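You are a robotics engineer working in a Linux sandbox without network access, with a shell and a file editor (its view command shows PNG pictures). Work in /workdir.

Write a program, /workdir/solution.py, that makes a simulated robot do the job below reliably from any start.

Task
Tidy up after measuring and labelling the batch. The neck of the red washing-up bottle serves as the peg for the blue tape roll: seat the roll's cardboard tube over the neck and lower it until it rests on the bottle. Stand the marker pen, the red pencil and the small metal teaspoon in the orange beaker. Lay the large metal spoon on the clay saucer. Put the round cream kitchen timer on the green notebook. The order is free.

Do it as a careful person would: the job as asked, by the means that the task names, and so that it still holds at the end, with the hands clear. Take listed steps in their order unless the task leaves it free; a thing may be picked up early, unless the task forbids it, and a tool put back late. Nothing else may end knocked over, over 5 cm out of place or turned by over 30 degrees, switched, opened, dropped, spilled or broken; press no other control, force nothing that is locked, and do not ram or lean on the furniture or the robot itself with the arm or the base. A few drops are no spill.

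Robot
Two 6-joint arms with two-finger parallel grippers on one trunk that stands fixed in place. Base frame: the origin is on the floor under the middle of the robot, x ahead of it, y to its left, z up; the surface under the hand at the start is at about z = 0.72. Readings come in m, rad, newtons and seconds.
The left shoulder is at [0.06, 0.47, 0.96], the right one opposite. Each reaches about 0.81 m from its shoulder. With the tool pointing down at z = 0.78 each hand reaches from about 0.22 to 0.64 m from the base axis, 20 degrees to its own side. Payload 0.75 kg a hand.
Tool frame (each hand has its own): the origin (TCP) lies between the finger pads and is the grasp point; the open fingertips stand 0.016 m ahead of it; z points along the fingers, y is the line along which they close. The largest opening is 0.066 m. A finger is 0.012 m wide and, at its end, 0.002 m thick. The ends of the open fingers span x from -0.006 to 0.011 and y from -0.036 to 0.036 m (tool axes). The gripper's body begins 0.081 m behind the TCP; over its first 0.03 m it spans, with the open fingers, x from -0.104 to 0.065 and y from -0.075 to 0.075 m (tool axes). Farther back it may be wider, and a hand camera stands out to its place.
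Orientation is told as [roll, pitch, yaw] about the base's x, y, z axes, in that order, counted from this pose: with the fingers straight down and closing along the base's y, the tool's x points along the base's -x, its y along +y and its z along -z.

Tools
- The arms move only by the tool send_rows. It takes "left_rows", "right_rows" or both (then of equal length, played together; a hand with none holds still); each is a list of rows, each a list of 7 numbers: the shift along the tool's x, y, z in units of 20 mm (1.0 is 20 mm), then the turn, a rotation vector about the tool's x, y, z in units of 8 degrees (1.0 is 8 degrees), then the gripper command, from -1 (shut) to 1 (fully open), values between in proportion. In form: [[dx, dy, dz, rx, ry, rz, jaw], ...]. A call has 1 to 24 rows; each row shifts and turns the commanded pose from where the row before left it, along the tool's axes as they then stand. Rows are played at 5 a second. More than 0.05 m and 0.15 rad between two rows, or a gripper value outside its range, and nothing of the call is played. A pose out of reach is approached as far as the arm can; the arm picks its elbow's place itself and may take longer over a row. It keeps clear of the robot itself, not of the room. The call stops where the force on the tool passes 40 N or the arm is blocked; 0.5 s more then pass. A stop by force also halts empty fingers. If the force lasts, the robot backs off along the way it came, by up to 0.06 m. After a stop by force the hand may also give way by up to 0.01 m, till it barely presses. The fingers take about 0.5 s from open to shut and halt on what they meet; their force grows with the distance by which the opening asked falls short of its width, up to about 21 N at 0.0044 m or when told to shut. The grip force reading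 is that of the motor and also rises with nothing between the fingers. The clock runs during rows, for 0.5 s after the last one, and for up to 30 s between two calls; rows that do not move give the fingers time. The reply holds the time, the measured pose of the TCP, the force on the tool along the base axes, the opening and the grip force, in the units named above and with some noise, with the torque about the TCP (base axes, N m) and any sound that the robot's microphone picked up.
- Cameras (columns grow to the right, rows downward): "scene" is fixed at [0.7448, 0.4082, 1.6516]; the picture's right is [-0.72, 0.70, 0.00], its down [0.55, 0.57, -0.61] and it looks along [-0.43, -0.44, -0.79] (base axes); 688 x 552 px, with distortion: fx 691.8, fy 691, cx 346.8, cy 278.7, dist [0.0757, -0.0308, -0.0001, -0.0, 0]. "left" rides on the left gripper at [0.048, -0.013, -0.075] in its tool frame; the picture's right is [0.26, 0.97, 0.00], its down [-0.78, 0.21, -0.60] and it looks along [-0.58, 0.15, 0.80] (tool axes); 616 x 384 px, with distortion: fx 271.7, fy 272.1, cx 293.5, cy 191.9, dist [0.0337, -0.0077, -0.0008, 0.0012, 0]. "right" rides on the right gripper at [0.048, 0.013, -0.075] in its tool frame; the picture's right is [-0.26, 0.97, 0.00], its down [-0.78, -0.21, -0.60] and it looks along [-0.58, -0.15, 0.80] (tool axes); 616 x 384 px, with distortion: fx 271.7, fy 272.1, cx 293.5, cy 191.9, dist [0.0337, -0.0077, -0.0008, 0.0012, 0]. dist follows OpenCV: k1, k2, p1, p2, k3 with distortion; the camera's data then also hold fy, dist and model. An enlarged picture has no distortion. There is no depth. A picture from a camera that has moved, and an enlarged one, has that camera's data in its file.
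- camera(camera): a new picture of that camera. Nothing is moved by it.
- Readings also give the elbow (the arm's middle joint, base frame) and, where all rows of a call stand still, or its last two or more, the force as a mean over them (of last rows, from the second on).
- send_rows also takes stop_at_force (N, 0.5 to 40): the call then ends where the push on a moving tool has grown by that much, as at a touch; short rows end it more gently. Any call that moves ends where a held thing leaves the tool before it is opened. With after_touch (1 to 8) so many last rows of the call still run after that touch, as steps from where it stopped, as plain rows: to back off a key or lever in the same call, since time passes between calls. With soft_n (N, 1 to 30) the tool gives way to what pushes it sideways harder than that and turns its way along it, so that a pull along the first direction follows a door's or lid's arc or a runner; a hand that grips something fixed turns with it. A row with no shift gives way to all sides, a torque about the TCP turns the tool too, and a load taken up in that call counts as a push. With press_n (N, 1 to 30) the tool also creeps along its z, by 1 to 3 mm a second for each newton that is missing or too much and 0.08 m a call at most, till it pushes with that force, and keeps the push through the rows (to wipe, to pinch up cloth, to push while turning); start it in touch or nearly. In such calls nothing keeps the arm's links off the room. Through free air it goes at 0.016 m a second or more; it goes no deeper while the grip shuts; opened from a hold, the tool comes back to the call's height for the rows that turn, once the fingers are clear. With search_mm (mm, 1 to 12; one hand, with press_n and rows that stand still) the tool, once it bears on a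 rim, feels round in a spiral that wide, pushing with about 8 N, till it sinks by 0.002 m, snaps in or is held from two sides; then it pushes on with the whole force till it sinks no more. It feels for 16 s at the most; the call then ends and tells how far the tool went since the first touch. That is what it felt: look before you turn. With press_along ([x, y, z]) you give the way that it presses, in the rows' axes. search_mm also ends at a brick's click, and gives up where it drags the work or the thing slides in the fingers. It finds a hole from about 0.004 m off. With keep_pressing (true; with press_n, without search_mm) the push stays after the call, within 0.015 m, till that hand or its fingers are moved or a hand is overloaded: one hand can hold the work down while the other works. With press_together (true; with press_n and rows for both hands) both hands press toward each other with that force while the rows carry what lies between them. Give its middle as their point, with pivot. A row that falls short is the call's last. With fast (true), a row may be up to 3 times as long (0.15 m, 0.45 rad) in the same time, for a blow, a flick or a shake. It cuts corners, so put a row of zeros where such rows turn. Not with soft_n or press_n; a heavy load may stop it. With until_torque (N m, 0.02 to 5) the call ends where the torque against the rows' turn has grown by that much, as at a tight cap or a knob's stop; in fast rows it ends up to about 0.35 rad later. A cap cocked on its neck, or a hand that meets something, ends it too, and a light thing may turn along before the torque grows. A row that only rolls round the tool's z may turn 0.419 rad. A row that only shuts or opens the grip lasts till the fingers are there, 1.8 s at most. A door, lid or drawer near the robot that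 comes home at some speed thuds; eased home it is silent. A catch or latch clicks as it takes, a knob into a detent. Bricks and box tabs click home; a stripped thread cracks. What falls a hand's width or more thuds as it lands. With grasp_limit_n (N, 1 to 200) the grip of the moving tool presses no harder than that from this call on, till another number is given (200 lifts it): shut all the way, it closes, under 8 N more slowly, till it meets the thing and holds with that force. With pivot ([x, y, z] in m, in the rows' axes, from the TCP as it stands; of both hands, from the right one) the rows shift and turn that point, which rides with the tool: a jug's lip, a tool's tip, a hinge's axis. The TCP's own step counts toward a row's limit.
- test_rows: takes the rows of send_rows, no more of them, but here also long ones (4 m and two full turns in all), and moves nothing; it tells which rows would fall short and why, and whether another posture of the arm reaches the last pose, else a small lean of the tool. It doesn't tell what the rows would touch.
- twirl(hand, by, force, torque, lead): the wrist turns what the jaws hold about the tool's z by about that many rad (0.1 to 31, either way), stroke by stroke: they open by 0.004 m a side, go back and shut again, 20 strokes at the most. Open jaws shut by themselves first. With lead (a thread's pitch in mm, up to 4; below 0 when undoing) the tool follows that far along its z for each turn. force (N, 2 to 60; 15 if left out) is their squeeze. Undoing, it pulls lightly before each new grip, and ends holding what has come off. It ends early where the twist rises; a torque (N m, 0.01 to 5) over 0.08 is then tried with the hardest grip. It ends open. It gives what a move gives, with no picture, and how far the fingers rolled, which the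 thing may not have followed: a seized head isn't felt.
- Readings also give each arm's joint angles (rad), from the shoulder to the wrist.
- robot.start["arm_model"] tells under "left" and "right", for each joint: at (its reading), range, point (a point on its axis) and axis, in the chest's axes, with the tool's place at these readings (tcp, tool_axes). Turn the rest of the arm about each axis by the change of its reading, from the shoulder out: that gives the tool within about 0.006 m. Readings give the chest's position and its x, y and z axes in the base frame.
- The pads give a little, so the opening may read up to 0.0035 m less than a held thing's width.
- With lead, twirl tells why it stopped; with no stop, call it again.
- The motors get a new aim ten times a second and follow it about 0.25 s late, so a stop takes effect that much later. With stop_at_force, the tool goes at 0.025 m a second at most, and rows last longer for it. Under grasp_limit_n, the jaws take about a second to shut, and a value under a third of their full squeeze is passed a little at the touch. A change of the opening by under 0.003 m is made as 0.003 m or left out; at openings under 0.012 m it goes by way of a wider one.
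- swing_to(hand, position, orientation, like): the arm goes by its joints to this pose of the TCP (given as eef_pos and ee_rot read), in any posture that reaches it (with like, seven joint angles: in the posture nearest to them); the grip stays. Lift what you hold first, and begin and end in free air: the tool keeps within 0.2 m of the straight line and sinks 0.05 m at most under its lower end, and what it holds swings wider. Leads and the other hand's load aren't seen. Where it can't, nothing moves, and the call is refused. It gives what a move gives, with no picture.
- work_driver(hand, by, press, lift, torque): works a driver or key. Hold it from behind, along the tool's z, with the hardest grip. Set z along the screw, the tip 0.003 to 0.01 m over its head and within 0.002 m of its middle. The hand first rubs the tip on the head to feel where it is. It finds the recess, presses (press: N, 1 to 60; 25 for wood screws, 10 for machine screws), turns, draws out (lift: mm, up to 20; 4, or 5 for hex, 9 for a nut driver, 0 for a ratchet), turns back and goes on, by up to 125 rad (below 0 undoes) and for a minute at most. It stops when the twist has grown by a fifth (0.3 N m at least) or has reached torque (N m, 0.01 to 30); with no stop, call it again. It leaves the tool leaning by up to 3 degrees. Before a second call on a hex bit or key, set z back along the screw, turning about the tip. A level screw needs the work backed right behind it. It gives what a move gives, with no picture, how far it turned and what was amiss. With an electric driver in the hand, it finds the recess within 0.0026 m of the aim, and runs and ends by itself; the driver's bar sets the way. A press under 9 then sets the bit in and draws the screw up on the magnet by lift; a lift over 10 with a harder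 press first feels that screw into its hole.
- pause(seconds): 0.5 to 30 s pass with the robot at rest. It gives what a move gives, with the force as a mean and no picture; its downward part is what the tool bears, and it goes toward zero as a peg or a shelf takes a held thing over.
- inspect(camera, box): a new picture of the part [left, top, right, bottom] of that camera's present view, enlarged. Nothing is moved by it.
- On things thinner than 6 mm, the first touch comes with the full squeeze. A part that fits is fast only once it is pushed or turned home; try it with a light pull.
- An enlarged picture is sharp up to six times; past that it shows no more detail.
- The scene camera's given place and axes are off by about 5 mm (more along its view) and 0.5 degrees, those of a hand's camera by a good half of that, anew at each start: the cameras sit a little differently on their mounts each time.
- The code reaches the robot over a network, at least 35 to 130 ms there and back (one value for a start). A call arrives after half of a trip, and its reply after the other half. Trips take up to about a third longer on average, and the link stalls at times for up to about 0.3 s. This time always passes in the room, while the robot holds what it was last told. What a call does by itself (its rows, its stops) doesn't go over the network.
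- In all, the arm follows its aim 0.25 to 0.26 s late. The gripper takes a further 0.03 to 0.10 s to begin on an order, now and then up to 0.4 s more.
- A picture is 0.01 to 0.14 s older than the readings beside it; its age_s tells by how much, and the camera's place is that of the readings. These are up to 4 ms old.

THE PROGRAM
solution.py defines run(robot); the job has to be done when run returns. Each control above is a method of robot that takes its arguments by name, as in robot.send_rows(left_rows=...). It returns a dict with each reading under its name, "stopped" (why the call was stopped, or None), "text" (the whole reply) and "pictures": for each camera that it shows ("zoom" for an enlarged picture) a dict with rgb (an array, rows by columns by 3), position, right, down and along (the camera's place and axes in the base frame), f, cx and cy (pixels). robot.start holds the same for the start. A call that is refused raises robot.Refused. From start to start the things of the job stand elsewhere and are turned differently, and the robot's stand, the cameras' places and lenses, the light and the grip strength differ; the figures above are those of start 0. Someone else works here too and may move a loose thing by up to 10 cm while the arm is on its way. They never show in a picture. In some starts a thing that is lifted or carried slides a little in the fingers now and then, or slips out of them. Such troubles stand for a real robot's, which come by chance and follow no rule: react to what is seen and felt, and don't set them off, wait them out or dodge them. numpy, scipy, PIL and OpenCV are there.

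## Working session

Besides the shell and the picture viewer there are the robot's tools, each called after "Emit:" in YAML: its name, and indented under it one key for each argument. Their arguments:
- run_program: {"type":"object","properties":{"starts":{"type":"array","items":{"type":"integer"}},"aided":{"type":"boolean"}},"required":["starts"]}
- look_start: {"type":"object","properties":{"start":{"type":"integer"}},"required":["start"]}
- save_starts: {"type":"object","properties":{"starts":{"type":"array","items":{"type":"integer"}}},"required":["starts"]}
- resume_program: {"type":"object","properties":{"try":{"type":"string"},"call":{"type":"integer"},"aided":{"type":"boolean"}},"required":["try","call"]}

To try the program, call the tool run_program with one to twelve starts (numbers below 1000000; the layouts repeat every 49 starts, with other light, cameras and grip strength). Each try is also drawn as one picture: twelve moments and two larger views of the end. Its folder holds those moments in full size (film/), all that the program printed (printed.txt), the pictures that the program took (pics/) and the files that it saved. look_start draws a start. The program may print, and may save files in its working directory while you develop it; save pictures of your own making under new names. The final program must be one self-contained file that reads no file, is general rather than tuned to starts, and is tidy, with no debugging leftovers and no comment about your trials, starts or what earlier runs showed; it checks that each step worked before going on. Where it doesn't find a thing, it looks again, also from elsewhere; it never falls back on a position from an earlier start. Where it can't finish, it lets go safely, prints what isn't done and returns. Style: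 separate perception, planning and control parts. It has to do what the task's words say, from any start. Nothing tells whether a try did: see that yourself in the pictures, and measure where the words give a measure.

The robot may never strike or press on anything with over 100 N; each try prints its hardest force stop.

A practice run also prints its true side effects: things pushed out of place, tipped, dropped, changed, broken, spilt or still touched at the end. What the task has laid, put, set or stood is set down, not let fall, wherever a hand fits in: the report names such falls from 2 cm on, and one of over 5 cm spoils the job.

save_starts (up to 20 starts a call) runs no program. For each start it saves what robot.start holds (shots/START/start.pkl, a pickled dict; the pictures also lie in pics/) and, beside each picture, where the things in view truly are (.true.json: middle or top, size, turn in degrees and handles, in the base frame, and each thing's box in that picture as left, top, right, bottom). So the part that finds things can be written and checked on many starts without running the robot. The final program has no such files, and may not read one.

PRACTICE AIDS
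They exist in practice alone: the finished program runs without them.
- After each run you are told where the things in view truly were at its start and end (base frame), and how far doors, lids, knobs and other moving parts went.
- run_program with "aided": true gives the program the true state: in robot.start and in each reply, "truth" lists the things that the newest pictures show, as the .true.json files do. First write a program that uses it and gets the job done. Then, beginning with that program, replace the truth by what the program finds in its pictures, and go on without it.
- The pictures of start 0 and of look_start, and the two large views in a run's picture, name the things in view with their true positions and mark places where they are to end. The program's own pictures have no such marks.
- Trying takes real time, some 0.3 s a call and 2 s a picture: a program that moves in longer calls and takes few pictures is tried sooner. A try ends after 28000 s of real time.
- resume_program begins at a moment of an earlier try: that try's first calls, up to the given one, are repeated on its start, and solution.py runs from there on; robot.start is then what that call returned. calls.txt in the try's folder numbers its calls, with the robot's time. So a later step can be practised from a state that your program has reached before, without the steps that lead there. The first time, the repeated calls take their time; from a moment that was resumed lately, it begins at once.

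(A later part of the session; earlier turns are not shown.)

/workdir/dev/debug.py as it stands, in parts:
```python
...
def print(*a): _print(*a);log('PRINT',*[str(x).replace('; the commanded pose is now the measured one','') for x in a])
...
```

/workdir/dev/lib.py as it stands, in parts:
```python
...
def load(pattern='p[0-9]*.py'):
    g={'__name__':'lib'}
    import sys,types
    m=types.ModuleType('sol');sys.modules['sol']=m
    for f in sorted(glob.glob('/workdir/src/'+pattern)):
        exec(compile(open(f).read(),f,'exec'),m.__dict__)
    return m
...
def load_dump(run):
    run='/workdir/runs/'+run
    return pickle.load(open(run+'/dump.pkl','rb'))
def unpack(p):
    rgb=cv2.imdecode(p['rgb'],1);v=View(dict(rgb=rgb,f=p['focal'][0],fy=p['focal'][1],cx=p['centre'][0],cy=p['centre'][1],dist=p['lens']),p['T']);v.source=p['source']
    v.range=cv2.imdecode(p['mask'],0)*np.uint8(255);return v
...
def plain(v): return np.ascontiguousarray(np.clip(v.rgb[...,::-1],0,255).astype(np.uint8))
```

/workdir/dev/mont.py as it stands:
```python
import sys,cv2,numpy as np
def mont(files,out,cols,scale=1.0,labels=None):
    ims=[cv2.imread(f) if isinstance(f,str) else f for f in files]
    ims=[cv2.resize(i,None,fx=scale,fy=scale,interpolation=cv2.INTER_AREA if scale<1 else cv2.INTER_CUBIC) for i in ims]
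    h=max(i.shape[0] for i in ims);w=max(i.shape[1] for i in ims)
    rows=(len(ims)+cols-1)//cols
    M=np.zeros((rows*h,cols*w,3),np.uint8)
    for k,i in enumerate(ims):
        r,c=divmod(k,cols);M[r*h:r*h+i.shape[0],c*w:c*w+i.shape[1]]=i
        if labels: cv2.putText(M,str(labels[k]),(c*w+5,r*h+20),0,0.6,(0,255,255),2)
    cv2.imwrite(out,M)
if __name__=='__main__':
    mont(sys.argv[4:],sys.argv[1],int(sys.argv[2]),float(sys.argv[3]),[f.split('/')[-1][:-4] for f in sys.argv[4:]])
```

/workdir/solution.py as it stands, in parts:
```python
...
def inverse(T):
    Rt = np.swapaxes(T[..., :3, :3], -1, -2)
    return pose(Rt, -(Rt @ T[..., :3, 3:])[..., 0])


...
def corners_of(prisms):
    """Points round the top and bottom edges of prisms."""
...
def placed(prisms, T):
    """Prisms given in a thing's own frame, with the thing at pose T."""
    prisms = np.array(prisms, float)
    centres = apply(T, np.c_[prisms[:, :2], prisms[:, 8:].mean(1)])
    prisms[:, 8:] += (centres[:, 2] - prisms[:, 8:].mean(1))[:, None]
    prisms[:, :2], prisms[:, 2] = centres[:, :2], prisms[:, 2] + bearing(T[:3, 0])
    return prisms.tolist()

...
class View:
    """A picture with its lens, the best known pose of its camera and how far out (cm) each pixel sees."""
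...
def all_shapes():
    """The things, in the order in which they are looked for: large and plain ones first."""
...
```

```bash
cd /workdir && cat src/p5_plan.py; cat dev/lib.py dev/debug.py
```

```text
# ======================================================================================
# Planning: how to take each thing and how to set it down
# ======================================================================================

HOPELESS = 10.0


def shortfall(value, wish, least):
    """A cost that is 0 down to the wished value, 1 at the least value and hopeless below that."""
    lack = np.maximum(wish - value, 0) / (wish - least)
    return np.minimum(lack, 1) ** 2 + (lack > 1) * (HOPELESS + 2 * lack)


def spread(gene, low, high):
    return low + gene * (high - low)


def half_turn(gene):
    return np.pi * (gene > 0.5)


def tilted(toward):
    """Rotations that tilt the vertical toward level vectors, by the angles that their lengths give."""
    return from_rotvec(np.cross(UP, toward).reshape(-1, 3)).reshape(toward.shape + (3,))


def pinch(axes, at, height, opening):
    """Tool poses with a point of a thing along x midway between the fingers, and their lowest corner at a height."""
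    z = height + 0.0055 * np.abs(axes[:, 2, 0]) + (opening / 2 + 0.002) * np.abs(axes[:, 2, 1])
    tips = np.c_[at[:, 0], (at[:, 2] - z) * axes[:, 2, 1] / axes[:, 1, 1], z]
    return pose(axes, tips - axes @ [0.0025, 0, TIP])


@dataclass(eq=False)
class Chore:
    """A thing and the host where it belongs. Genes from 0 to 1 shape the grasp and the setting down;
    the fourth and fifth choose between half turns.
    grasps(genes) gives tool poses in the thing's frame and their cost. settings(genes, hold), for the thing's poses
    in the tool frame, gives its way (n, k, 4, 4) in the host's frame and the cost of that."""

    thing: str
    host: str
    opening: float      # of the jaws before the grasp
    widths: tuple       # the readings of the jaws that a good grasp gives
    loosened: float     # of the jaws when they let go
    dive = 0.0          # how far past the planned grasp the fingers are sent, so that they meet the table
    snug = 0.0          # by how much less room than usual the hand has at the host
    play = 0.008        # how far the host may give way while the thing is lowered
    round = False

    def approach(self, tool):
        """The offset from which the hand comes to the grasp."""
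        return UP * 0.06 + 0 * tool[..., :3, 2]

    def retreat(self, tool, thing):
        """Offsets (n, 2, 3) by which the hand leaves what it has set down."""
        return self.approach(tool)[:, None] * np.array([[0.5], [1.1]])

    def rests(self, T):
        """The poses in which the thing may come to rest, the likeliest first, when let go at pose T in the host's frame."""
        return T[None]


@dataclass(eq=False)
class StandStick(Chore):
    """Taken near one end, raised upright and put into the beaker with its foot on the floor."""

    half_length: float
    radius: float       # where it is taken
    foot_radius: float
    insets: tuple       # how far from its end it may be taken
    roll: float
    either_way: bool
    dive: float
    play = 0.028

    def grasps(self, g):
        lean, roll = spread(g[:, 0], -0.6, 0.87), spread(g[:, 1], -self.roll, self.roll)
        end = half_turn(g[:, 3]) * self.either_way
        axes = turn(0, roll) @ tool_axes(end, lean, half_turn(g[:, 4]))
        at = np.outer((spread(g[:, 2], *self.insets) - self.half_length) * np.cos(end), EX) + UP * self.radius
        cost = (roll / self.roll) ** 2 + 0.6 * (lean / 0.87) ** 2 + 0.5 * (g[:, 2] - 0.5) ** 2
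        return pinch(axes, at, 0.0 if self.dive else 0.002, self.opening), cost

    def settings(self, g, hold):
        tool = inverse(hold)
        down = np.outer(-np.sign(tool[:, 0, 3]), EX)
        ahead = unit(tool[:, :3, 2] * [0, 1, 1])
        upright = np.stack([ahead, np.cross(ahead, down), -down], 1)
        foot = level_vector(g[:, 1] * (0.03 - self.foot_radius), 2 * np.pi * g[:, 2])
        crossing = level_vector(g[:, 3] * (0.035 - self.radius), 2 * np.pi * g[:, 4])
        tilt = (crossing - foot) / BEAKER_RIM
        entry = level_vector(g[:, 5] * 0.02, 2 * np.pi * g[:, 6]) + UP * (BEAKER_RIM + 0.025)
        early = np.linspace(1, 0, 6)[:, None]
        feet = early * entry[:, None] + (1 - early) * (foot + np.outer(BEAKER_FLOOR + spread(g[:, 8], 0.006, 0.014), UP))[:, None]
        axes = tilted(tilt[:, None] - early * EX * 0.45 * g[:, 7, None, None]) @ upright[:, None]
        ways = pose(axes, feet) @ shift(-down * self.half_length - UP * self.radius)[:, None]
        rolling = (norm(foot + crossing) / 0.04) ** 2 * self.either_way
        cost = 0.5 * np.maximum(1 - norm(tilt) / 0.25, 0) ** 2 + 0.4 * rolling + 0.3 * (g[:, [5, 7, 8]] ** 2).sum(1)
        return pose(turn(2, 2 * np.pi * g[:, 0]), np.zeros(3))[:, None] @ ways, cost

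    def rests(self, T):
        upward = T[:3, 0] * np.sign(T[2, 0])
        foot = apply(T, self.radius * UP[None])[0] - upward * self.half_length
        toward = unit(upward * [1, 1, 0])
        to_rim = np.sqrt(max((foot @ toward) ** 2 + (0.0415 - self.radius) ** 2 - norm(foot[:2]) ** 2, 0)) - foot @ toward
        tipping = from_rotvec(np.cross(upward, unit(toward * to_rim + UP * (BEAKER_RIM - BEAKER_FLOOR))))
        return pose(tipping, np.r_[foot[:2], BEAKER_FLOOR]) @ shift(-foot) @ T[None]


class LaySpoon(Chore):
    """Taken by the edges of its handle and laid with the bowl on the saucer's floor and the handle on the rim."""

    dive, snug = 0.002, 0.005

    def grasps(self, g):
        lean, roll, along = spread(g[:, 0], -0.75, 0.75), spread(g[:, 1], -0.6, 0.6), spread(g[:, 2], -0.058, -0.012)
        height = np.interp(along, [-0.06, -0.04, 0.0], [0.003, 0.006, 0.0135])
        axes = turn(0, roll) @ tool_axes(0.0, lean, half_turn(g[:, 4]))
        cost = 2.5 * (roll / 0.6) ** 2 + 0.6 * (lean / 0.75) ** 2 + (g[:, 2] - 0.3) ** 2
        cost += shortfall(height - 0.014 * np.abs(np.sin(roll)), 0.004, 0.001)
        return pinch(axes, np.c_[along, 0 * along, height], 0.0, self.opening), cost

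    @staticmethod
    def lying(roll):
        bowl = pose(turn(1, 0.15) @ turn(0, roll), np.multiply.outer(0.007 * np.sin(roll) ** 2, UP) + [0.025, 0, 0.019])
        return bowl @ shift([-0.065, 0, -0.012])

    def settings(self, g, hold):
        roll, heights = spread(g[:, 1], -1.3, 1.3), np.array([0.06, 0.03, 0]) + 0.008 * g[:, 2:3]
        ways = pose(turn(2, 2 * np.pi * g[:, :1]), heights[..., None] * UP) @ self.lying(roll)[:, None]
        return ways, 1.5 * roll ** 2 + 0.4 * g[:, 2] ** 2

    def rests(self, T):
        return pose(turn(2, bearing(T[:3, 0]) + np.array([0, -0.1, 0.1])), -0.002 * UP) @ self.lying(0.0)


class HangTape(Chore):
    """Taken by its wall, with the fingers leaning well past the cap, and lowered over the bottle's neck onto the shoulder."""

    SEAT, snug, round = 0.128, 0.005, True

    def grasps(self, g):
        lean = spread(g[:, 1], -1.0, 1.0)
        axes = tool_axes(0.0, lean, half_turn(g[:, 4]))
        tips = np.outer(0.004 * np.sin(lean), EX) + [0, 0.047, 0.021] + axes[:, :, 2] * 0.011
        around = pose(turn(2, 2 * np.pi * g[:, 0]), np.zeros(3))
        return around @ pose(axes, tips - axes @ [0.0025, 0, TIP]), 4 * shortfall(np.abs(lean), 0.92, 0.4)

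    def settings(self, g, hold):
        fingers = inverse(hold)[:, :3, 2] * [1, 1, 0]
        tilt = -fingers[:, None] * 0.5 * g[:, 1, None, None] * np.array([1, 1, 0.5, 0, 0])[:, None]
        heights = np.array([0.25, 0.21, 0.18, 0.155, self.SEAT]) + 0.04 * norm(tilt) + 0.008 * g[:, 2:3]
        ways = pose(turn(2, 2 * np.pi * g[:, :1]) @ tilted(tilt), heights[..., None] * UP)
        return ways, g[:, 1] ** 2 + 3 * g[:, 2] ** 2

    def retreat(self, tool, thing):
        outward = unit((tool[:, :3, 3] - thing[:, :3, 3]) * [1, 1, 0])
        return np.stack([UP * 0.03 + 0 * outward, UP * 0.045 + 0.03 * outward], 1)

    def rests(self, T):
        return pose(tilted(np.vstack([0.11 * k * circle(max(6 * k, 1)) for k in range(6)])), self.SEAT * UP)


class PutTimer(Chore):
    """Taken by its body, under the dial, and set on the middle of the notebook."""

    round = True

    def grasps(self, g):
        axes = tool_axes(2 * np.pi * g[:, 0], spread(g[:, 1], 0.55, 0.9), half_turn(g[:, 4]))
        tips = UP * 0.019 + axes[:, :, 2] * 0.007
        return pose(axes, tips - axes @ [0.0025, 0, TIP]), 0.8 * (g[:, 1] - 0.65) ** 2

    def settings(self, g, hold):
        aside = level_vector(0.025 * g[:, 1], 2 * np.pi * g[:, 2])
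        return pose(turn(2, 2 * np.pi * g[:, :1]), aside[:, None] + np.outer([0.08, 0.058, 0.013], UP)), g[:, 1] ** 2

    def approach(self, tool):
        return -0.06 * tool[..., :3, 2]

    def rests(self, T):
        return shift([[T[0, 3], T[1, 3], 0.013]])


def all_chores():
    return [
        PutTimer("timer", "notebook", FULL_OPENING, (0.054, 0.0635), FULL_OPENING),
        HangTape("tape", "bottle", 0.036, (0.012, 0.022), 0.024),
        LaySpoon("spoon", "saucer", 0.024, (EMPTY, 0.013), 0.022),
        StandStick("teaspoon", "beaker", 0.024, (EMPTY, 0.012), 0.02, 0.07, 0.002, 0.012, (0.016, 0.03), 0.1, False, 0.003),
        StandStick("marker", "beaker", 0.034, (0.013, 0.023), 0.03, 0.0675, 0.009, 0.009, (0.012, 0.026), 0.35, True, 0.0),
        StandStick("pencil", "beaker", 0.024, (0.003, 0.011), 0.02, 0.086, 0.00375, 0.004, (0.018, 0.055), 0.16, True, 0.003)]


@dataclass
class Plan:
    side: str
    genes: np.ndarray
    cost: float
    hold: np.ndarray        # the thing's pose in the tool frame
    taking: np.ndarray      # postures: hovering, halfway, grasping, lifted
    setting: np.ndarray     # postures from the entry to the release, and two of the retreat


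class Planner:
    """Breeds grasps and settings of one chore for one arm, for the world as it is known now."""

    GRASP_GENES, GENES = 5, 14

    def __init__(self, world, chore, arm, goal=None):
        """With a goal, the thing is to be laid there on the table instead of on its host."""
        self.chore, self.side, self.model, self.goal = chore, arm.side, arm.model, goal
        self.thing, self.host = world.poses[chore.thing], world.poses.get(chore.host)
        self.load = world.shapes[chore.thing].balls
        self.bad_grasps = world.bad_grasps[chore.thing]
        self.around = self.beside_host = self.at_host = world.obstacles(arm.side, without=[chore.thing])
        if goal is None:
            self.beside_host = world.obstacles(arm.side, without=[chore.thing, chore.host])
            self.at_host = self.beside_host + shrunk(world.solids(chore.host), chore.snug)

    def ways(self, genes, holds):
        if self.goal is None:
            ways, cost = self.chore.settings(genes[:, self.GRASP_GENES:], holds)
            return self.host @ ways, cost
        turned = pose(turn(2, 2 * np.pi * genes[:, -1:] * self.chore.round), np.outer([0.065, 0.045, 0.001], UP))
        return self.goal @ turned, 0.0

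    def stroke(self, T):
        """The easier of the two postures for each series of tool poses (n, k, 4, 4), and its strain."""
        q = self.model.solve_near(T[:, None], self.model.solve(T[:, T.shape[1] // 2])[:, :, None])
        others = np.delete(np.minimum(q - self.model.LOW, self.model.HIGH - q), 2, -1).min((-1, -2))
        strain = (shortfall(others, 0.25, 0.05) + 2 * shortfall(q[..., 2].min(-1), 1.05, 0.5)
                  + shortfall(-q[..., 2].max(-1), -2.35, -2.75) + 0.05 * np.abs(q[..., 3]).max(-1) ** 2
                  + shortfall(-np.abs(np.diff(q[..., 3])).max(-1), -0.15, -0.6))
        best = strain.argmin(1)
        return q[np.arange(len(q)), best], strain.min(1)

    def rate(self, genes, hold=None):
        """Cost, hold and postures for each set of genes. With a hold given, the thing is in the hand already,
        and less room will do."""
        chore, count = self.chore, len(genes)
        if hold is None:
            grasps, cost = chore.grasps(genes)
            holds, tool = inverse(grasps), self.thing @ grasps
            back = chore.approach(tool)
            taking, strain = self.stroke(shift(np.stack([back, back / 2, 0 * back, UP * 0.05 + 0 * back], 1)) @ tool[:, None])
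            cost = cost + strain + sum(1.5 * np.exp(-np.square((holds - bad)[:, :3] / [0.25, 0.25, 0.25, 0.025]).sum((1, 2)))
                                       for bad in self.bad_grasps)
        else:
            holds, cost, taking = np.broadcast_to(hold, (count, 4, 4)), np.zeros(count), np.zeros((count, 0, 6))
        ways, awkward = self.ways(genes, holds)
        tools = ways @ inverse(holds)[:, None]
        leaving = shift(chore.retreat(tools[:, -1], ways[:, -1])) @ tools[:, -1:]
        setting, strain = self.stroke(np.concatenate([tools, leaving], 1))
        cost = cost + awkward + strain + 0.7 * effort(taking[:, -1:] - setting[:, :1]).sum(1) ** 2

        chosen = np.argsort(np.maximum(cost, HOPELESS), kind="stable")[:300]
        crowding = np.full(count, 1e3)
        hand, load = Space(self.side, self.model, self.at_host, chore.loosened), carried(ways[chosen], self.load)
        gaps = [hand.clearance(setting[chosen], at_table=self.goal is not None).min(1), hand.gap(load[:, :-1]).min(1) + 0.003,
                replace(hand, prisms=self.beside_host).gap(load[:, -1]) + 0.003]
        if hold is None:
            hand = Space(self.side, self.model, self.around, chore.opening)
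            gaps.append(np.minimum(hand.clearance(taking[chosen, 1:], at_table=True).min(1),
                                   replace(hand, opening=FULL_OPENING).clearance(taking[chosen, 0]) - 0.005))
        crowding[chosen] = sum(1.5 * shortfall(gap, 0.016, 0.002 if hold is None else -0.002) for gap in gaps)
        return cost + crowding, holds, taking, setting

    def plan(self, genes, hold=None):
        return Plan(self.side, genes, *(part[0] for part in self.rate(genes[None], hold)))

    def best(self, hold=None, seed=0):
        chance = np.random.default_rng(seed)
        genes = chance.random((3000, self.GENES))
        for size in np.geomspace(0.25, 0.02, 16):
            genes = genes[np.argsort(self.rate(genes, hold)[0])]
            kinds = (genes[:, 3:5] > 0.5) @ [1, 2]
            elders = np.vstack([genes[kinds == kind][:8] for kind in range(4)])
            young, mates = elders[chance.integers(len(elders), size=(2, 268))]
            young = np.where(chance.random(young.shape) < 0.15, mates, young)
            young = young + chance.normal(0, size, young.shape) * (chance.random(young.shape) < 0.4)
            young = np.where(chance.random(young.shape) < 0.03, chance.random(young.shape), young)
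            genes = np.vstack([elders, np.where(chance.random(young.shape) < 0.5, young % 1, np.clip(young, 0, 1))])
        return self.plan(genes[self.rate(genes, hold)[0].argmin()], hold)


def cheapest(planners, hold=None, good=3.0):
    """The best plan of some planners, which try again while it is not good. None if all are hopeless."""
    plans = []
    for seed in range(3):
        plans += [planner.best(hold, seed) for planner in planners]
        best = min(plans, key=lambda plan: plan.cost)
        if best.cost < good:
            break
    return best if best.cost < HOPELESS else None


def free_places(world, name, count):
    """Poses on the middle of the table, within reach of both arms, where a thing has room."""
    chance = np.random.default_rng(0)
    poses = pose(turn(2, chance.uniform(-np.pi, np.pi, 400)), chance.uniform([0.3, -0.25, TABLE], [0.52, 0.25, TABLE], (400, 3)))
    room = least_gap(world.obstacles("left", without=[name]), carried(poses, world.shapes[name].balls))
    return poses[np.argsort(-np.minimum(room, 0.04) + 0.02 * np.abs(poses[:, 1, 3]))[:count]]


def next_move(world, chore, arms):
    """A plan that brings a thing to its host, or else to a place on the table from where one does, and that place."""
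    plan = cheapest([Planner(world, chore, arm) for arm in arms])
    if plan:
        return plan, None
    for place in free_places(world, chore.thing, 10):
        later = copy(world)
        later.poses = {**world.poses, chore.thing: place}
        plan = cheapest([Planner(world, chore, arm, place) for arm in arms])
        if plan and cheapest([Planner(later, chore, arm) for arm in arms]):
            return plan, place
    raise Impasse(f"no arm has a way to move the {chore.thing}")


def rolled_flat(shape, hold):
    """The hold of a flat handle that has rolled over between the pads, which now lie on its faces."""
    gripped = shape.balls[np.argsort(norm(shape.balls[:, :3] - inverse(hold)[:3, 3]))[:3], :3]
    face = unit(UP - EX * np.polyfit(gripped[:, 0], gripped[:, 2], 1)[0])
    pad = hold[1, :3] * np.copysign(1, hold[1, :3] @ face)
    roll = from_rotvec(unit(np.cross(face, pad)) * np.arccos(min(face @ pad, 1)))
    return hold @ pose(roll, gripped[0]) @ shift(-gripped[0])
import glob
def load(pattern='p[0-9]*.py'):
    g={'__name__':'lib'}
    import sys,types
    m=types.ModuleType('sol');sys.modules['sol']=m
    for f in sorted(glob.glob('/workdir/src/'+pattern)):
        exec(compile(open(f).read(),f,'exec'),m.__dict__)
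    return m
S=load()
globals().update({k:v for k,v in S.__dict__.items() if not k.startswith('__')})
np.set_printoptions(precision=3,suppress=True,linewidth=220)
import pickle
class FakeRobot:
    def __init__(s,start): s.start=start
def load_log(run):
    d=pickle.load(open(f'/workdir/dev/data/{run}.pkl' if isinstance(run,int) else '/workdir/runs/%s/log.pkl'%run,'rb'))
    for e in d['trace']:
        if 'picture' in e and e['picture']['rgb'].ndim==1: e['picture']['rgb']=cv2.imdecode(e['picture']['rgb'],1)
    return d
from mont import mont
def calibrated(run,count=99):
    d=load_log(run);rig=Rig(FakeRobot(d['start']));cal=rig.calibration;cal.errors=d['errors']
    for a in rig.arms.values(): a.model=cal.model(a.side)
    views=[]
    for e in d['trace']:
        c=e.get('camera')
        if c is None or c=='full' or len(views)>=count: continue
        rig.reply=e['reply']
        v=View(e['picture'],cal.scene if c=='scene' else cal.camera(c,rig.arms[c].q));v.cam=c;v.about=e.get('about');v.reply=e['reply']
        [v.hide(a.balls()) for a in rig.arms.values()];views.append(v)
    return d,rig,views
def tpose(t,z=TABLE): return pose(turn(2,np.radians(t['yaw'])),[*t['centre'][:2],z])
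def plane_img(v,T,ur,vr,res,ax=(0,1),off=0.0,step=0.01):
    U,V=np.meshgrid(np.arange(ur[0],ur[1],res),np.arange(vr[1],vr[0],-res));P=np.zeros(U.shape+(3,))+off
    P[...,ax[0]]=U;P[...,ax[1]]=V
    im,seen=v.sample(v.rgb,apply(T,P.reshape(-1,3)).reshape(P.shape));im=im[...,::-1].copy()
    if step:
        from geo import grid
        grid(im,ur,vr,res,step)
    return im,seen.mean()
RUNS={0:'006_start0',1:'007_start1',2:'007_start2',3:'007_start3',4:'007_start4',5:'008_start5',**{k:'009_start%d'%k for k in range(6,10)},**{k:'010_start%d'%k for k in range(10,20)}}
def truths(d):
    """truth by name at start, and latest at each entry"""
    return {t['name']:t for t in d['start']['truth']}
NAMES={'bottle':'washing-up liquid','beaker':'orange beaker','timer':'kitchen timer','tape':'masking tape','saucer':'plant saucer','notebook':'notebook','marker':'marker pen','pencil':'pencil','spoon':'spoon','teaspoon':'teaspoon'}
def draw(v,shape,T,im=None,gap=0.0012):
    """edge elements coloured by their contrast"""
    if im is None: im=np.ascontiguousarray(np.clip(v.rgb[...,::-1],0,255).astype(np.uint8))
    at,tg,col,c2,fr,bk,sp,sl=np.moveaxis(shape.outline,1,0);sight=apply(inverse(T),v.eye[None])-at;n=unit(np.cross(tg,sight));r=(sl[:,0]+abs((n*sp).sum(1)))[:,None]
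    c,s=contrasts(v,shape.outline,T[None],gap)
    for p,ci,si in zip(v.project(apply(T,at+n*r)),c[0],s[0]):
        if si: cv2.circle(im,tuple((p*16).astype(int).tolist()),20,(0,255,0) if ci>0.5 else (0,255,255) if ci>0.1 else (255,0,255),-1,cv2.LINE_AA,4)
    return im
def crop(v,im,T,half=0.11,z=0.02,out=300):
    c=T[:3,3]+UP*z;p=v.project(c[None])[0];h=half*v.focal[0]/norm(c-v.eye);s=out/2/h
    return cv2.warpAffine(im,np.array([[s,0,out/2-p[0]*s],[0,s,out/2-p[1]*s]]),(out,out),flags=cv2.INTER_CUBIC if s>1 else cv2.INTER_AREA)
def true_pose(k,d,name): return pickle.load(open('/workdir/dev/gauge.pkl','rb'))[k]@tpose(truths(d)[NAMES[name]])
def load_dump(run):
    run='/workdir/runs/'+run
    return pickle.load(open(run+'/dump.pkl','rb'))
def unpack(p):
    rgb=cv2.imdecode(p['rgb'],1);v=View(dict(rgb=rgb,f=p['focal'][0],fy=p['focal'][1],cx=p['centre'][0],cy=p['centre'][1],dist=p['lens']),p['T']);v.source=p['source']
    v.range=cv2.imdecode(p['mask'],0)*np.uint8(255);return v
def world_of(e,after=False):
    w=World();w.poses=dict(e['after' if after else 'poses']);w.hosts=dict(e['hosts']);w.doubted=set(e['doubted']);w.unexplored=set();return w
def plain(v): return np.ascontiguousarray(np.clip(v.rgb[...,::-1],0,255).astype(np.uint8))


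# ---------------- development hooks (not part of the final program)
import pickle,time,traceback
LOG=open('log.txt','w');DUMP=[];T0=time.time();_print=print
def log(*a): _print('%4.0f'%(time.time()-T0),*a,file=LOG,flush=True)
def print(*a): _print(*a);log('PRINT',*[str(x).replace('; the commanded pose is now the measured one','') for x in a])
NAMES={'bottle':'washing-up liquid','beaker':'orange beaker','timer':'kitchen timer','tape':'masking tape','saucer':'plant saucer','notebook':'notebook','marker':'marker pen','pencil':'pencil','spoon':'spoon','teaspoon':'teaspoon'}
def mm(v,f='%.0f'): return ','.join(f%(x*1000) for x in np.ravel(v))
class Spy:
    def __init__(s,r): s.r=r;s.start=r.start;s.Refused=r.Refused;s.n=0;s.truth={t['name']:t for t in r.start.get('truth',[])}
    def __getattr__(s,name):
        def f(**k):
            out=getattr(s.r,name)(**k);s.n+=1
            for t in out.get('truth',[]) or []: s.truth[t['name']]=t
            if 'icrophone' in out.get('text',''): log('   SOUND call',s.n,[l[:120] for l in out['text'].split('\n') if 'icrophone' in l])
            return out
        return f
def true_of(name):
    t=WORKER[0].rig.robot.truth.get(NAMES.get(name))
    return 'true %s yaw %s tilt %s'%(mm(np.subtract(t['centre'],UP*TABLE)),t.get('yaw'),t.get('tilt')) if t else ''
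def pack(v):
    g=min(1,255/np.percentile(v.rgb[::4,::4],99.9))
    return dict(rgb=cv2.imencode('.jpg',np.clip(np.where(v.rgb>0,np.maximum(v.rgb*g,3),0),0,255).astype(np.uint8),[cv2.IMWRITE_JPEG_QUALITY,97,cv2.IMWRITE_JPEG_SAMPLING_FACTOR,cv2.IMWRITE_JPEG_SAMPLING_FACTOR_444])[1],T=v.T.copy(),focal=v.focal,centre=v.centre,lens=v.lens,source=('hand' if v.lens.any() else 'scene',None),mask=cv2.imencode('.png',(v.range>0).astype(np.uint8))[1])
LASTV=[None];NOTE=[];DEPTH=[0]
def dump(w,views,kind):
    if LASTV[0] is not views[0]:
        W=WORKER[0];LASTV[0]=views[0]
        DUMP.append(dict(kind=kind,call=W.rig.robot.n,views=[pack(v) for v in views],poses=dict(w.poses),hosts=dict(w.hosts),doubted=set(w.doubted),held=W.held,hold=W.hold,truth=dict(W.rig.robot.truth),tools={a.side:a.pose for a in W.arms}))
    return len(DUMP)-1
def noting(f,tag):
    def new(*a,**k):
        s=f(*a,**k);NOTE.append('%s %.2f/%.1f'%(tag,s.fit,s.shown));return s
    return new
search=noting(search,'s');_nearby=World.nearby
def nearby(w,name,views):
    h=judge(w.shapes[name],views,w.poses[name]);s=_nearby(w,name,views);NOTE[:]=['here %.2f/%.1f other %.2f by %.0f'%(h.fit,h.shown,s.fit,1000*displacement(w.shapes[name],s.T,w.poses[name]))];return s
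World.nearby=nearby
def watch(kind):
    old=getattr(World,kind)
    def new(w,name,views,*a,**k):
        n=dump(w,views,kind);before=w.poses.get(name);host=w.hosts.get(name);wit=len(w.witnesses.get(name,[]))
        if not DEPTH[0]: NOTE.clear()
        DEPTH[0]+=1
        try: old(w,name,views,*a,**k)
        finally: DEPTH[0]-=1
        DUMP[n]['after']=dict(w.poses)
        if DEPTH[0]: return
        T=w.poses.get(name);d=0 if before is None or T is None else displacement(w.shapes[name],before,T)
        if kind=='confirm' and (wit or host=='beaker') and w.hosts.get(name)==host and w.knows(name) and d==0: return
        if kind=='confirm' and name=='tape': NOTE.append(true_of(name)[-8:])
        if kind=='confirm' and host!='beaker': s=judge(w.shapes[name],w.unobscured(name,views,host),T);NOTE.append('%.2f'%s.fit)
        if kind=='track' and not NOTE and d<0.002: return
        if kind=='find' and before is None and T is not None and (n==0 or len(w.witnesses[name])>2 and float(NOTE[-1][2:6])>0.62): return
        log('  #%d'%n,kind,name,*NOTE,*(['at',mm(T[:3,3]-UP*TABLE),'yaw %.0f'%np.degrees(bearing(T[:3,0])),'moved %.1f'%(d*1000)] if T is not None else []),'' if w.knows(name) else 'DOUBT',true_of(name) if d>0.004 or not w.knows(name) else '')
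    setattr(World,kind,new)
for kind in ('track','find','confirm','refine'): watch(kind)
_sih=search_in_hand
CEN={'timer':0.017,'tape':0.0125,'spoon':0.0085,'teaspoon':0.0065,'marker':0.009,'pencil':0.00375}
def resid(W,T):
    t=W.rig.robot.truth.get(NAMES[W.held]);host=[c.host for c in W.chores if c.thing==W.held][0];h=W.rig.robot.truth.get(NAMES[host])
    if not t or not h: return ''
    d=t['centre']+(W.world.poses[host][:3,3]-h['centre'])*[1,1,0]-apply(T,UP[None]*CEN[W.held])[0]
    return '%s tilt%+.0f'%(mm(d),t['tilt']-np.degrees(np.arccos(np.clip(T[2,2],-1,1))))
def search_in_hand(shape,views,tool,hold):
    W=WORKER[0];n=dump(W.world,[RAW[0],views[1]],'hand');h=_sih(shape,views,tool,hold);tw=twist_between(hold,h);DUMP[n]['in_hand']=tool@h
    log('  #%d'%n,'in hand %.2f'%judge(shape,views,tool@h).fit,'resid',resid(W,tool@hold),*(['-> shift',mm(tw[3:]),'swing %.0f'%np.degrees(tw[1]),'resid',resid(W,tool@h)] if tw.any() and norm(tw[3:])>0.0015 else []));return h
RAW=[None];_sv=Rig.scene_view
def scene_view(r,*a): RAW[0]=_sv(r,*a);return RAW[0]
Rig.scene_view=scene_view
_retake=Arm.retake_aim
def retake_aim(a):
    p=a.pose;_retake(a);log('   retake',a.side,'moved',mm(a.pose[:3,3]-p[:3,3]))
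Arm.retake_aim=retake_aim
_cheapest=cheapest
def cheapest(planners,*a,**k):
    p=_cheapest(planners,*a,**k)
    log('PLAN',planners[0].chore.thing,'' if planners[0].goal is None else 'relay',*((p.side,'%.1f'%p.cost,np.round(p.genes[:3],2)) if p else ['none']));return p
def moved(kind):
    old=getattr(Worker,kind)
    def new(w,chore,arm,*a):
        r=old(w,chore,arm,*a)
        log('  ',kind,'call',w.rig.robot.n,'w',mm(arm.opening,'%.1f') if kind=='take' else '',true_of(chore.thing),'' if kind=='take' else 'thought '+mm(apply(w.world.poses[chore.thing],UP[None]*w.world.shapes[chore.thing].height/2)-UP*TABLE));return r
    setattr(Worker,kind,new)
for kind in ('take','set_down'): moved(kind)
_jaws=Arm.set_jaws
def set_jaws(a,o,**k):
    _jaws(a,o,**k)
    if o==0: log('   shut call',a.rig.robot.n,'w',mm(a.opening,'%.1f'),'tcp',mm(a.pose[:3,3]-UP*TABLE))
Arm.set_jaws=set_jaws
LAGS=[];_pl=Arm.play
def play(a,aims,**k):
    q,aim=a.q,a.aim
    try: _pl(a,aims,**k)
    finally: LAGS.append(dict(side=a.side,q0=q,aim0=aim,aims=aims,q=a.q,held=WORKER[0].held,stopped=a.rig.reply['stopped'],call=a.rig.robot.n,F=a.reading('contact_force'),w=a.opening,adrift=a.adrift))
Arm.play=play
WORKER=[None];_init=Worker.__init__
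def __init__(s,robot): WORKER[0]=s;_init(s,robot)
Worker.__init__=__init__
_run=run
def run(robot):
    try: _run(Spy(robot))
    except Exception: log(traceback.format_exc());raise
    finally:
        import resource
        pickle.dump(LAGS,open('lags.pkl','wb'));pickle.dump(DUMP,open('dump.pkl','wb'));log('end, calls',WORKER[0].rig.robot.n,'MB',resource.getrusage(resource.RUSAGE_SELF).ru_maxrss//1024)
_lower=Arm.lower;_follow=Arm.follow;STEPS=[]
def follow(a,path,*x):
    _follow(a,path,*x);STEPS.append('%s/%.0f'%(mm(a.pose[2,3]-a.model.forward(path[-1])[2,3]),a.reading('contact_force')[2]))
Arm.follow=follow
def lower(a,T):
    STEPS.clear();r=_lower(a,T);log('   lower',*STEPS,'miss',mm(a.pose[:3,3]-T[:3,3]));return r
Arm.lower=lower
```

```bash
cd /workdir && cat solution.py | head -60
```

```text
"""Tidy the table: tape roll on the bottle, pens and teaspoon in the beaker, spoon on the saucer, timer on the notebook."""
from contextlib import contextmanager
from copy import copy
from dataclasses import dataclass, field, replace
from itertools import product

import cv2
import numpy as np
from scipy.optimize import least_squares
from scipy.sparse.csgraph import dijkstra
from scipy.spatial.transform import Rotation

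TABLE = 0.72
SIDES = ("left", "right")
EX, EY, UP = np.eye(3)
DOWN = np.diag([-1.0, 1.0, -1.0])


class Trouble(Exception):
    """A step did not work out; the job looks again and retries."""


class Impasse(Trouble):
    """A chore cannot be done as things stand; the job goes on with the others first."""


@contextmanager
def tolerated(kind=Trouble):
    """Tell of such a trouble and go on."""
    try:
        yield
    except kind as trouble:
        print(trouble)


# ======================================================================================
# Geometry
# ======================================================================================

def turn(axis, angle):
    """Rotation matrices about the x (0), y (1) or z (2) axis for any array of angles."""
    angle = np.asarray(angle, float)
    i, j = (axis + 1) % 3, (axis + 2) % 3
    R = np.zeros(angle.shape + (3, 3))
    R[..., axis, axis] = 1
    R[..., i, i] = R[..., j, j] = np.cos(angle)
    R[..., j, i] = np.sin(angle)
    R[..., i, j] = -np.sin(angle)
    return R


def from_rotvec(v):
    return Rotation.from_rotvec(v).as_matrix()


def to_rotvec(R):
    return Rotation.from_matrix(R).as_rotvec()


def wrap(angle):
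```

```bash
cd /workdir && tail -40 solution.py; cd dev && cat > t66.py <<'E'
from lib import *
ims=[]
for run,src,n in (('047_start119','046_start119',8),('048_start99','046_start99',12)):
    P=pickle.load(open(f'/workdir/runs/{run}/probe.pkl','rb'))
    D=load_dump(src);e=D[n]
    print(e['kind'],e['held'],[ (k,v['source']) for k,v in enumerate(e['views'])])
    hv=unpack(e['views'][1]);cam=inverse(e['tools']['right'])@hv.T
    hold=e['hold']
    sh=all_shapes()['timer']
    T=e['tools']['right']@hold
    V=[View(p,hv.T) for p in P]
    cover=V[0].cover(corners_of(placed(sh.solids,T)))&(hv.range>0)
    print('px',cover.sum())
    for v in V:
        d=(v.tones.astype(float)-V[0].tones)[cover>0]/1000
        d-=np.median(d,0)
        print([round((np.abs(d).max(1)>t).mean(),2) for t in (0.1,0.2,0.3,0.4)])
        im=plain(v);c,_=cv2.findContours(cover,cv2.RETR_LIST,cv2.CHAIN_APPROX_NONE);cv2.drawContours(im,c,-1,(0,255,0),1);ims.append(cv2.resize(im,None,fx=.75,fy=.75))
cv2.imwrite('m.png',np.vstack([np.hstack(ims[:4]),np.hstack(ims[4:])]))
E
python t66.py
```

```text
            view.hide(arm.balls())
        return view

    def scene_view(self, points, enlarged=None):
        """An enlarged scene picture round these points, put together from parts where one is too coarse."""
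        pixels, size = self.overview.project(points), self.overview.size
        pixels = np.clip(pixels[pixels[:, 0] > -999], 0, size)
        low, high = pixels.min(0), pixels.max(0)
        part = (size * np.clip(((high - low) / size).max(), 1 / 6, 1 / (enlarged or 1))).astype(int)
        starts = [np.linspace(a, b - s, int(np.ceil((b - a - s) / (s - 8))) + 1) if b - a > s + 1 else [(a + b - s) / 2]
                  for a, b, s in zip(low, high, part)]
        corners = [np.clip(corner, 0, size - part).astype(int) for corner in product(*starts)]
        counts = [((pixels >= c) & (pixels <= c + part)).all(1).sum() for c in corners]
        pictures = [self.ask("inspect", camera="scene", box=np.r_[c, c + part].tolist())["pictures"]["zoom"]
                    for c, count in zip(corners, counts) if count >= 0.1 * max(counts)]
        return self.view(stitched(pictures), "scene")

    def hand_view(self, arm):
        """A picture from a hand. Where it shows enough of the table, it also improves the calibration."""
        view = self.view(self.ask("camera", camera=arm.side)["pictures"][arm.side], arm.side, arm.q)
        scene, doubt = self.calibration.scene, self.calibration.doubt(arm.side, arm.q)
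        rays = self.grain.register(view, scene, doubt, 55) or self.grain.register(view, scene, 0.01 + 1.5 * doubt, 90)
        if rays:
            self.calibration.add(arm.side, arm.q, *rays)
            for each in self.arms.values():
                each.model = self.calibration.model(each.side)
            for T, side, q in self.cameras:
                T[:] = self.calibration.camera(side, q)
        return view
import pickle
def run(robot):
    r=robot.pause(seconds=0.5);r['pictures']=pickle.load(open('/workdir/shots/0/start.pkl','rb'))['pictures'] if False else None
    out=[]
    def pic(): out.append(robot.camera(camera='right')['pictures']['right'])
    R=Rotation.from_euler('xyz',r['right_ee_rot']).as_matrix()@DOWN
    def up(mm,jaw):
        n=int(abs(mm)/10)+1;v=R.T@UP*mm/20/n
        robot.send_rows(right_rows=[[*v,0,0,0,jaw]]*n+[[0,0,0,0,0,0,jaw]])
    pic();up(70,-1);pic();up(-70,-1);up(0,1);up(36,1);up(0,-1);up(34,-1);pic();up(-34,-1);up(0,1);up(14,1);up(0,-1);up(20,-1);pic()
    pickle.dump(out,open('probe.pkl','wb'))
hand timer [(0, ('scene', None)), (1, ('hand', None))]
px 61259
[np.float64(0.0), np.float64(0.0), np.float64(0.0), np.float64(0.0)]
[np.float64(0.13), np.float64(0.07), np.float64(0.06), np.float64(0.05)]
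[np.float64(0.53), np.float64(0.43), np.float64(0.4), np.float64(0.39)]
[np.float64(0.99), np.float64(0.96), np.float64(0.9), np.float64(0.81)]
hand timer [(0, ('scene', None)), (1, ('hand', None))]
px 47005
[np.float64(0.0), np.float64(0.0), np.float64(0.0), np.float64(0.0)]
[np.float64(0.86), np.float64(0.61), np.float64(0.44), np.float64(0.32)]
[np.float64(0.96), np.float64(0.86), np.float64(0.76), np.float64(0.66)]
[np.float64(0.99), np.float64(0.96), np.float64(0.9), np.float64(0.83)]
```

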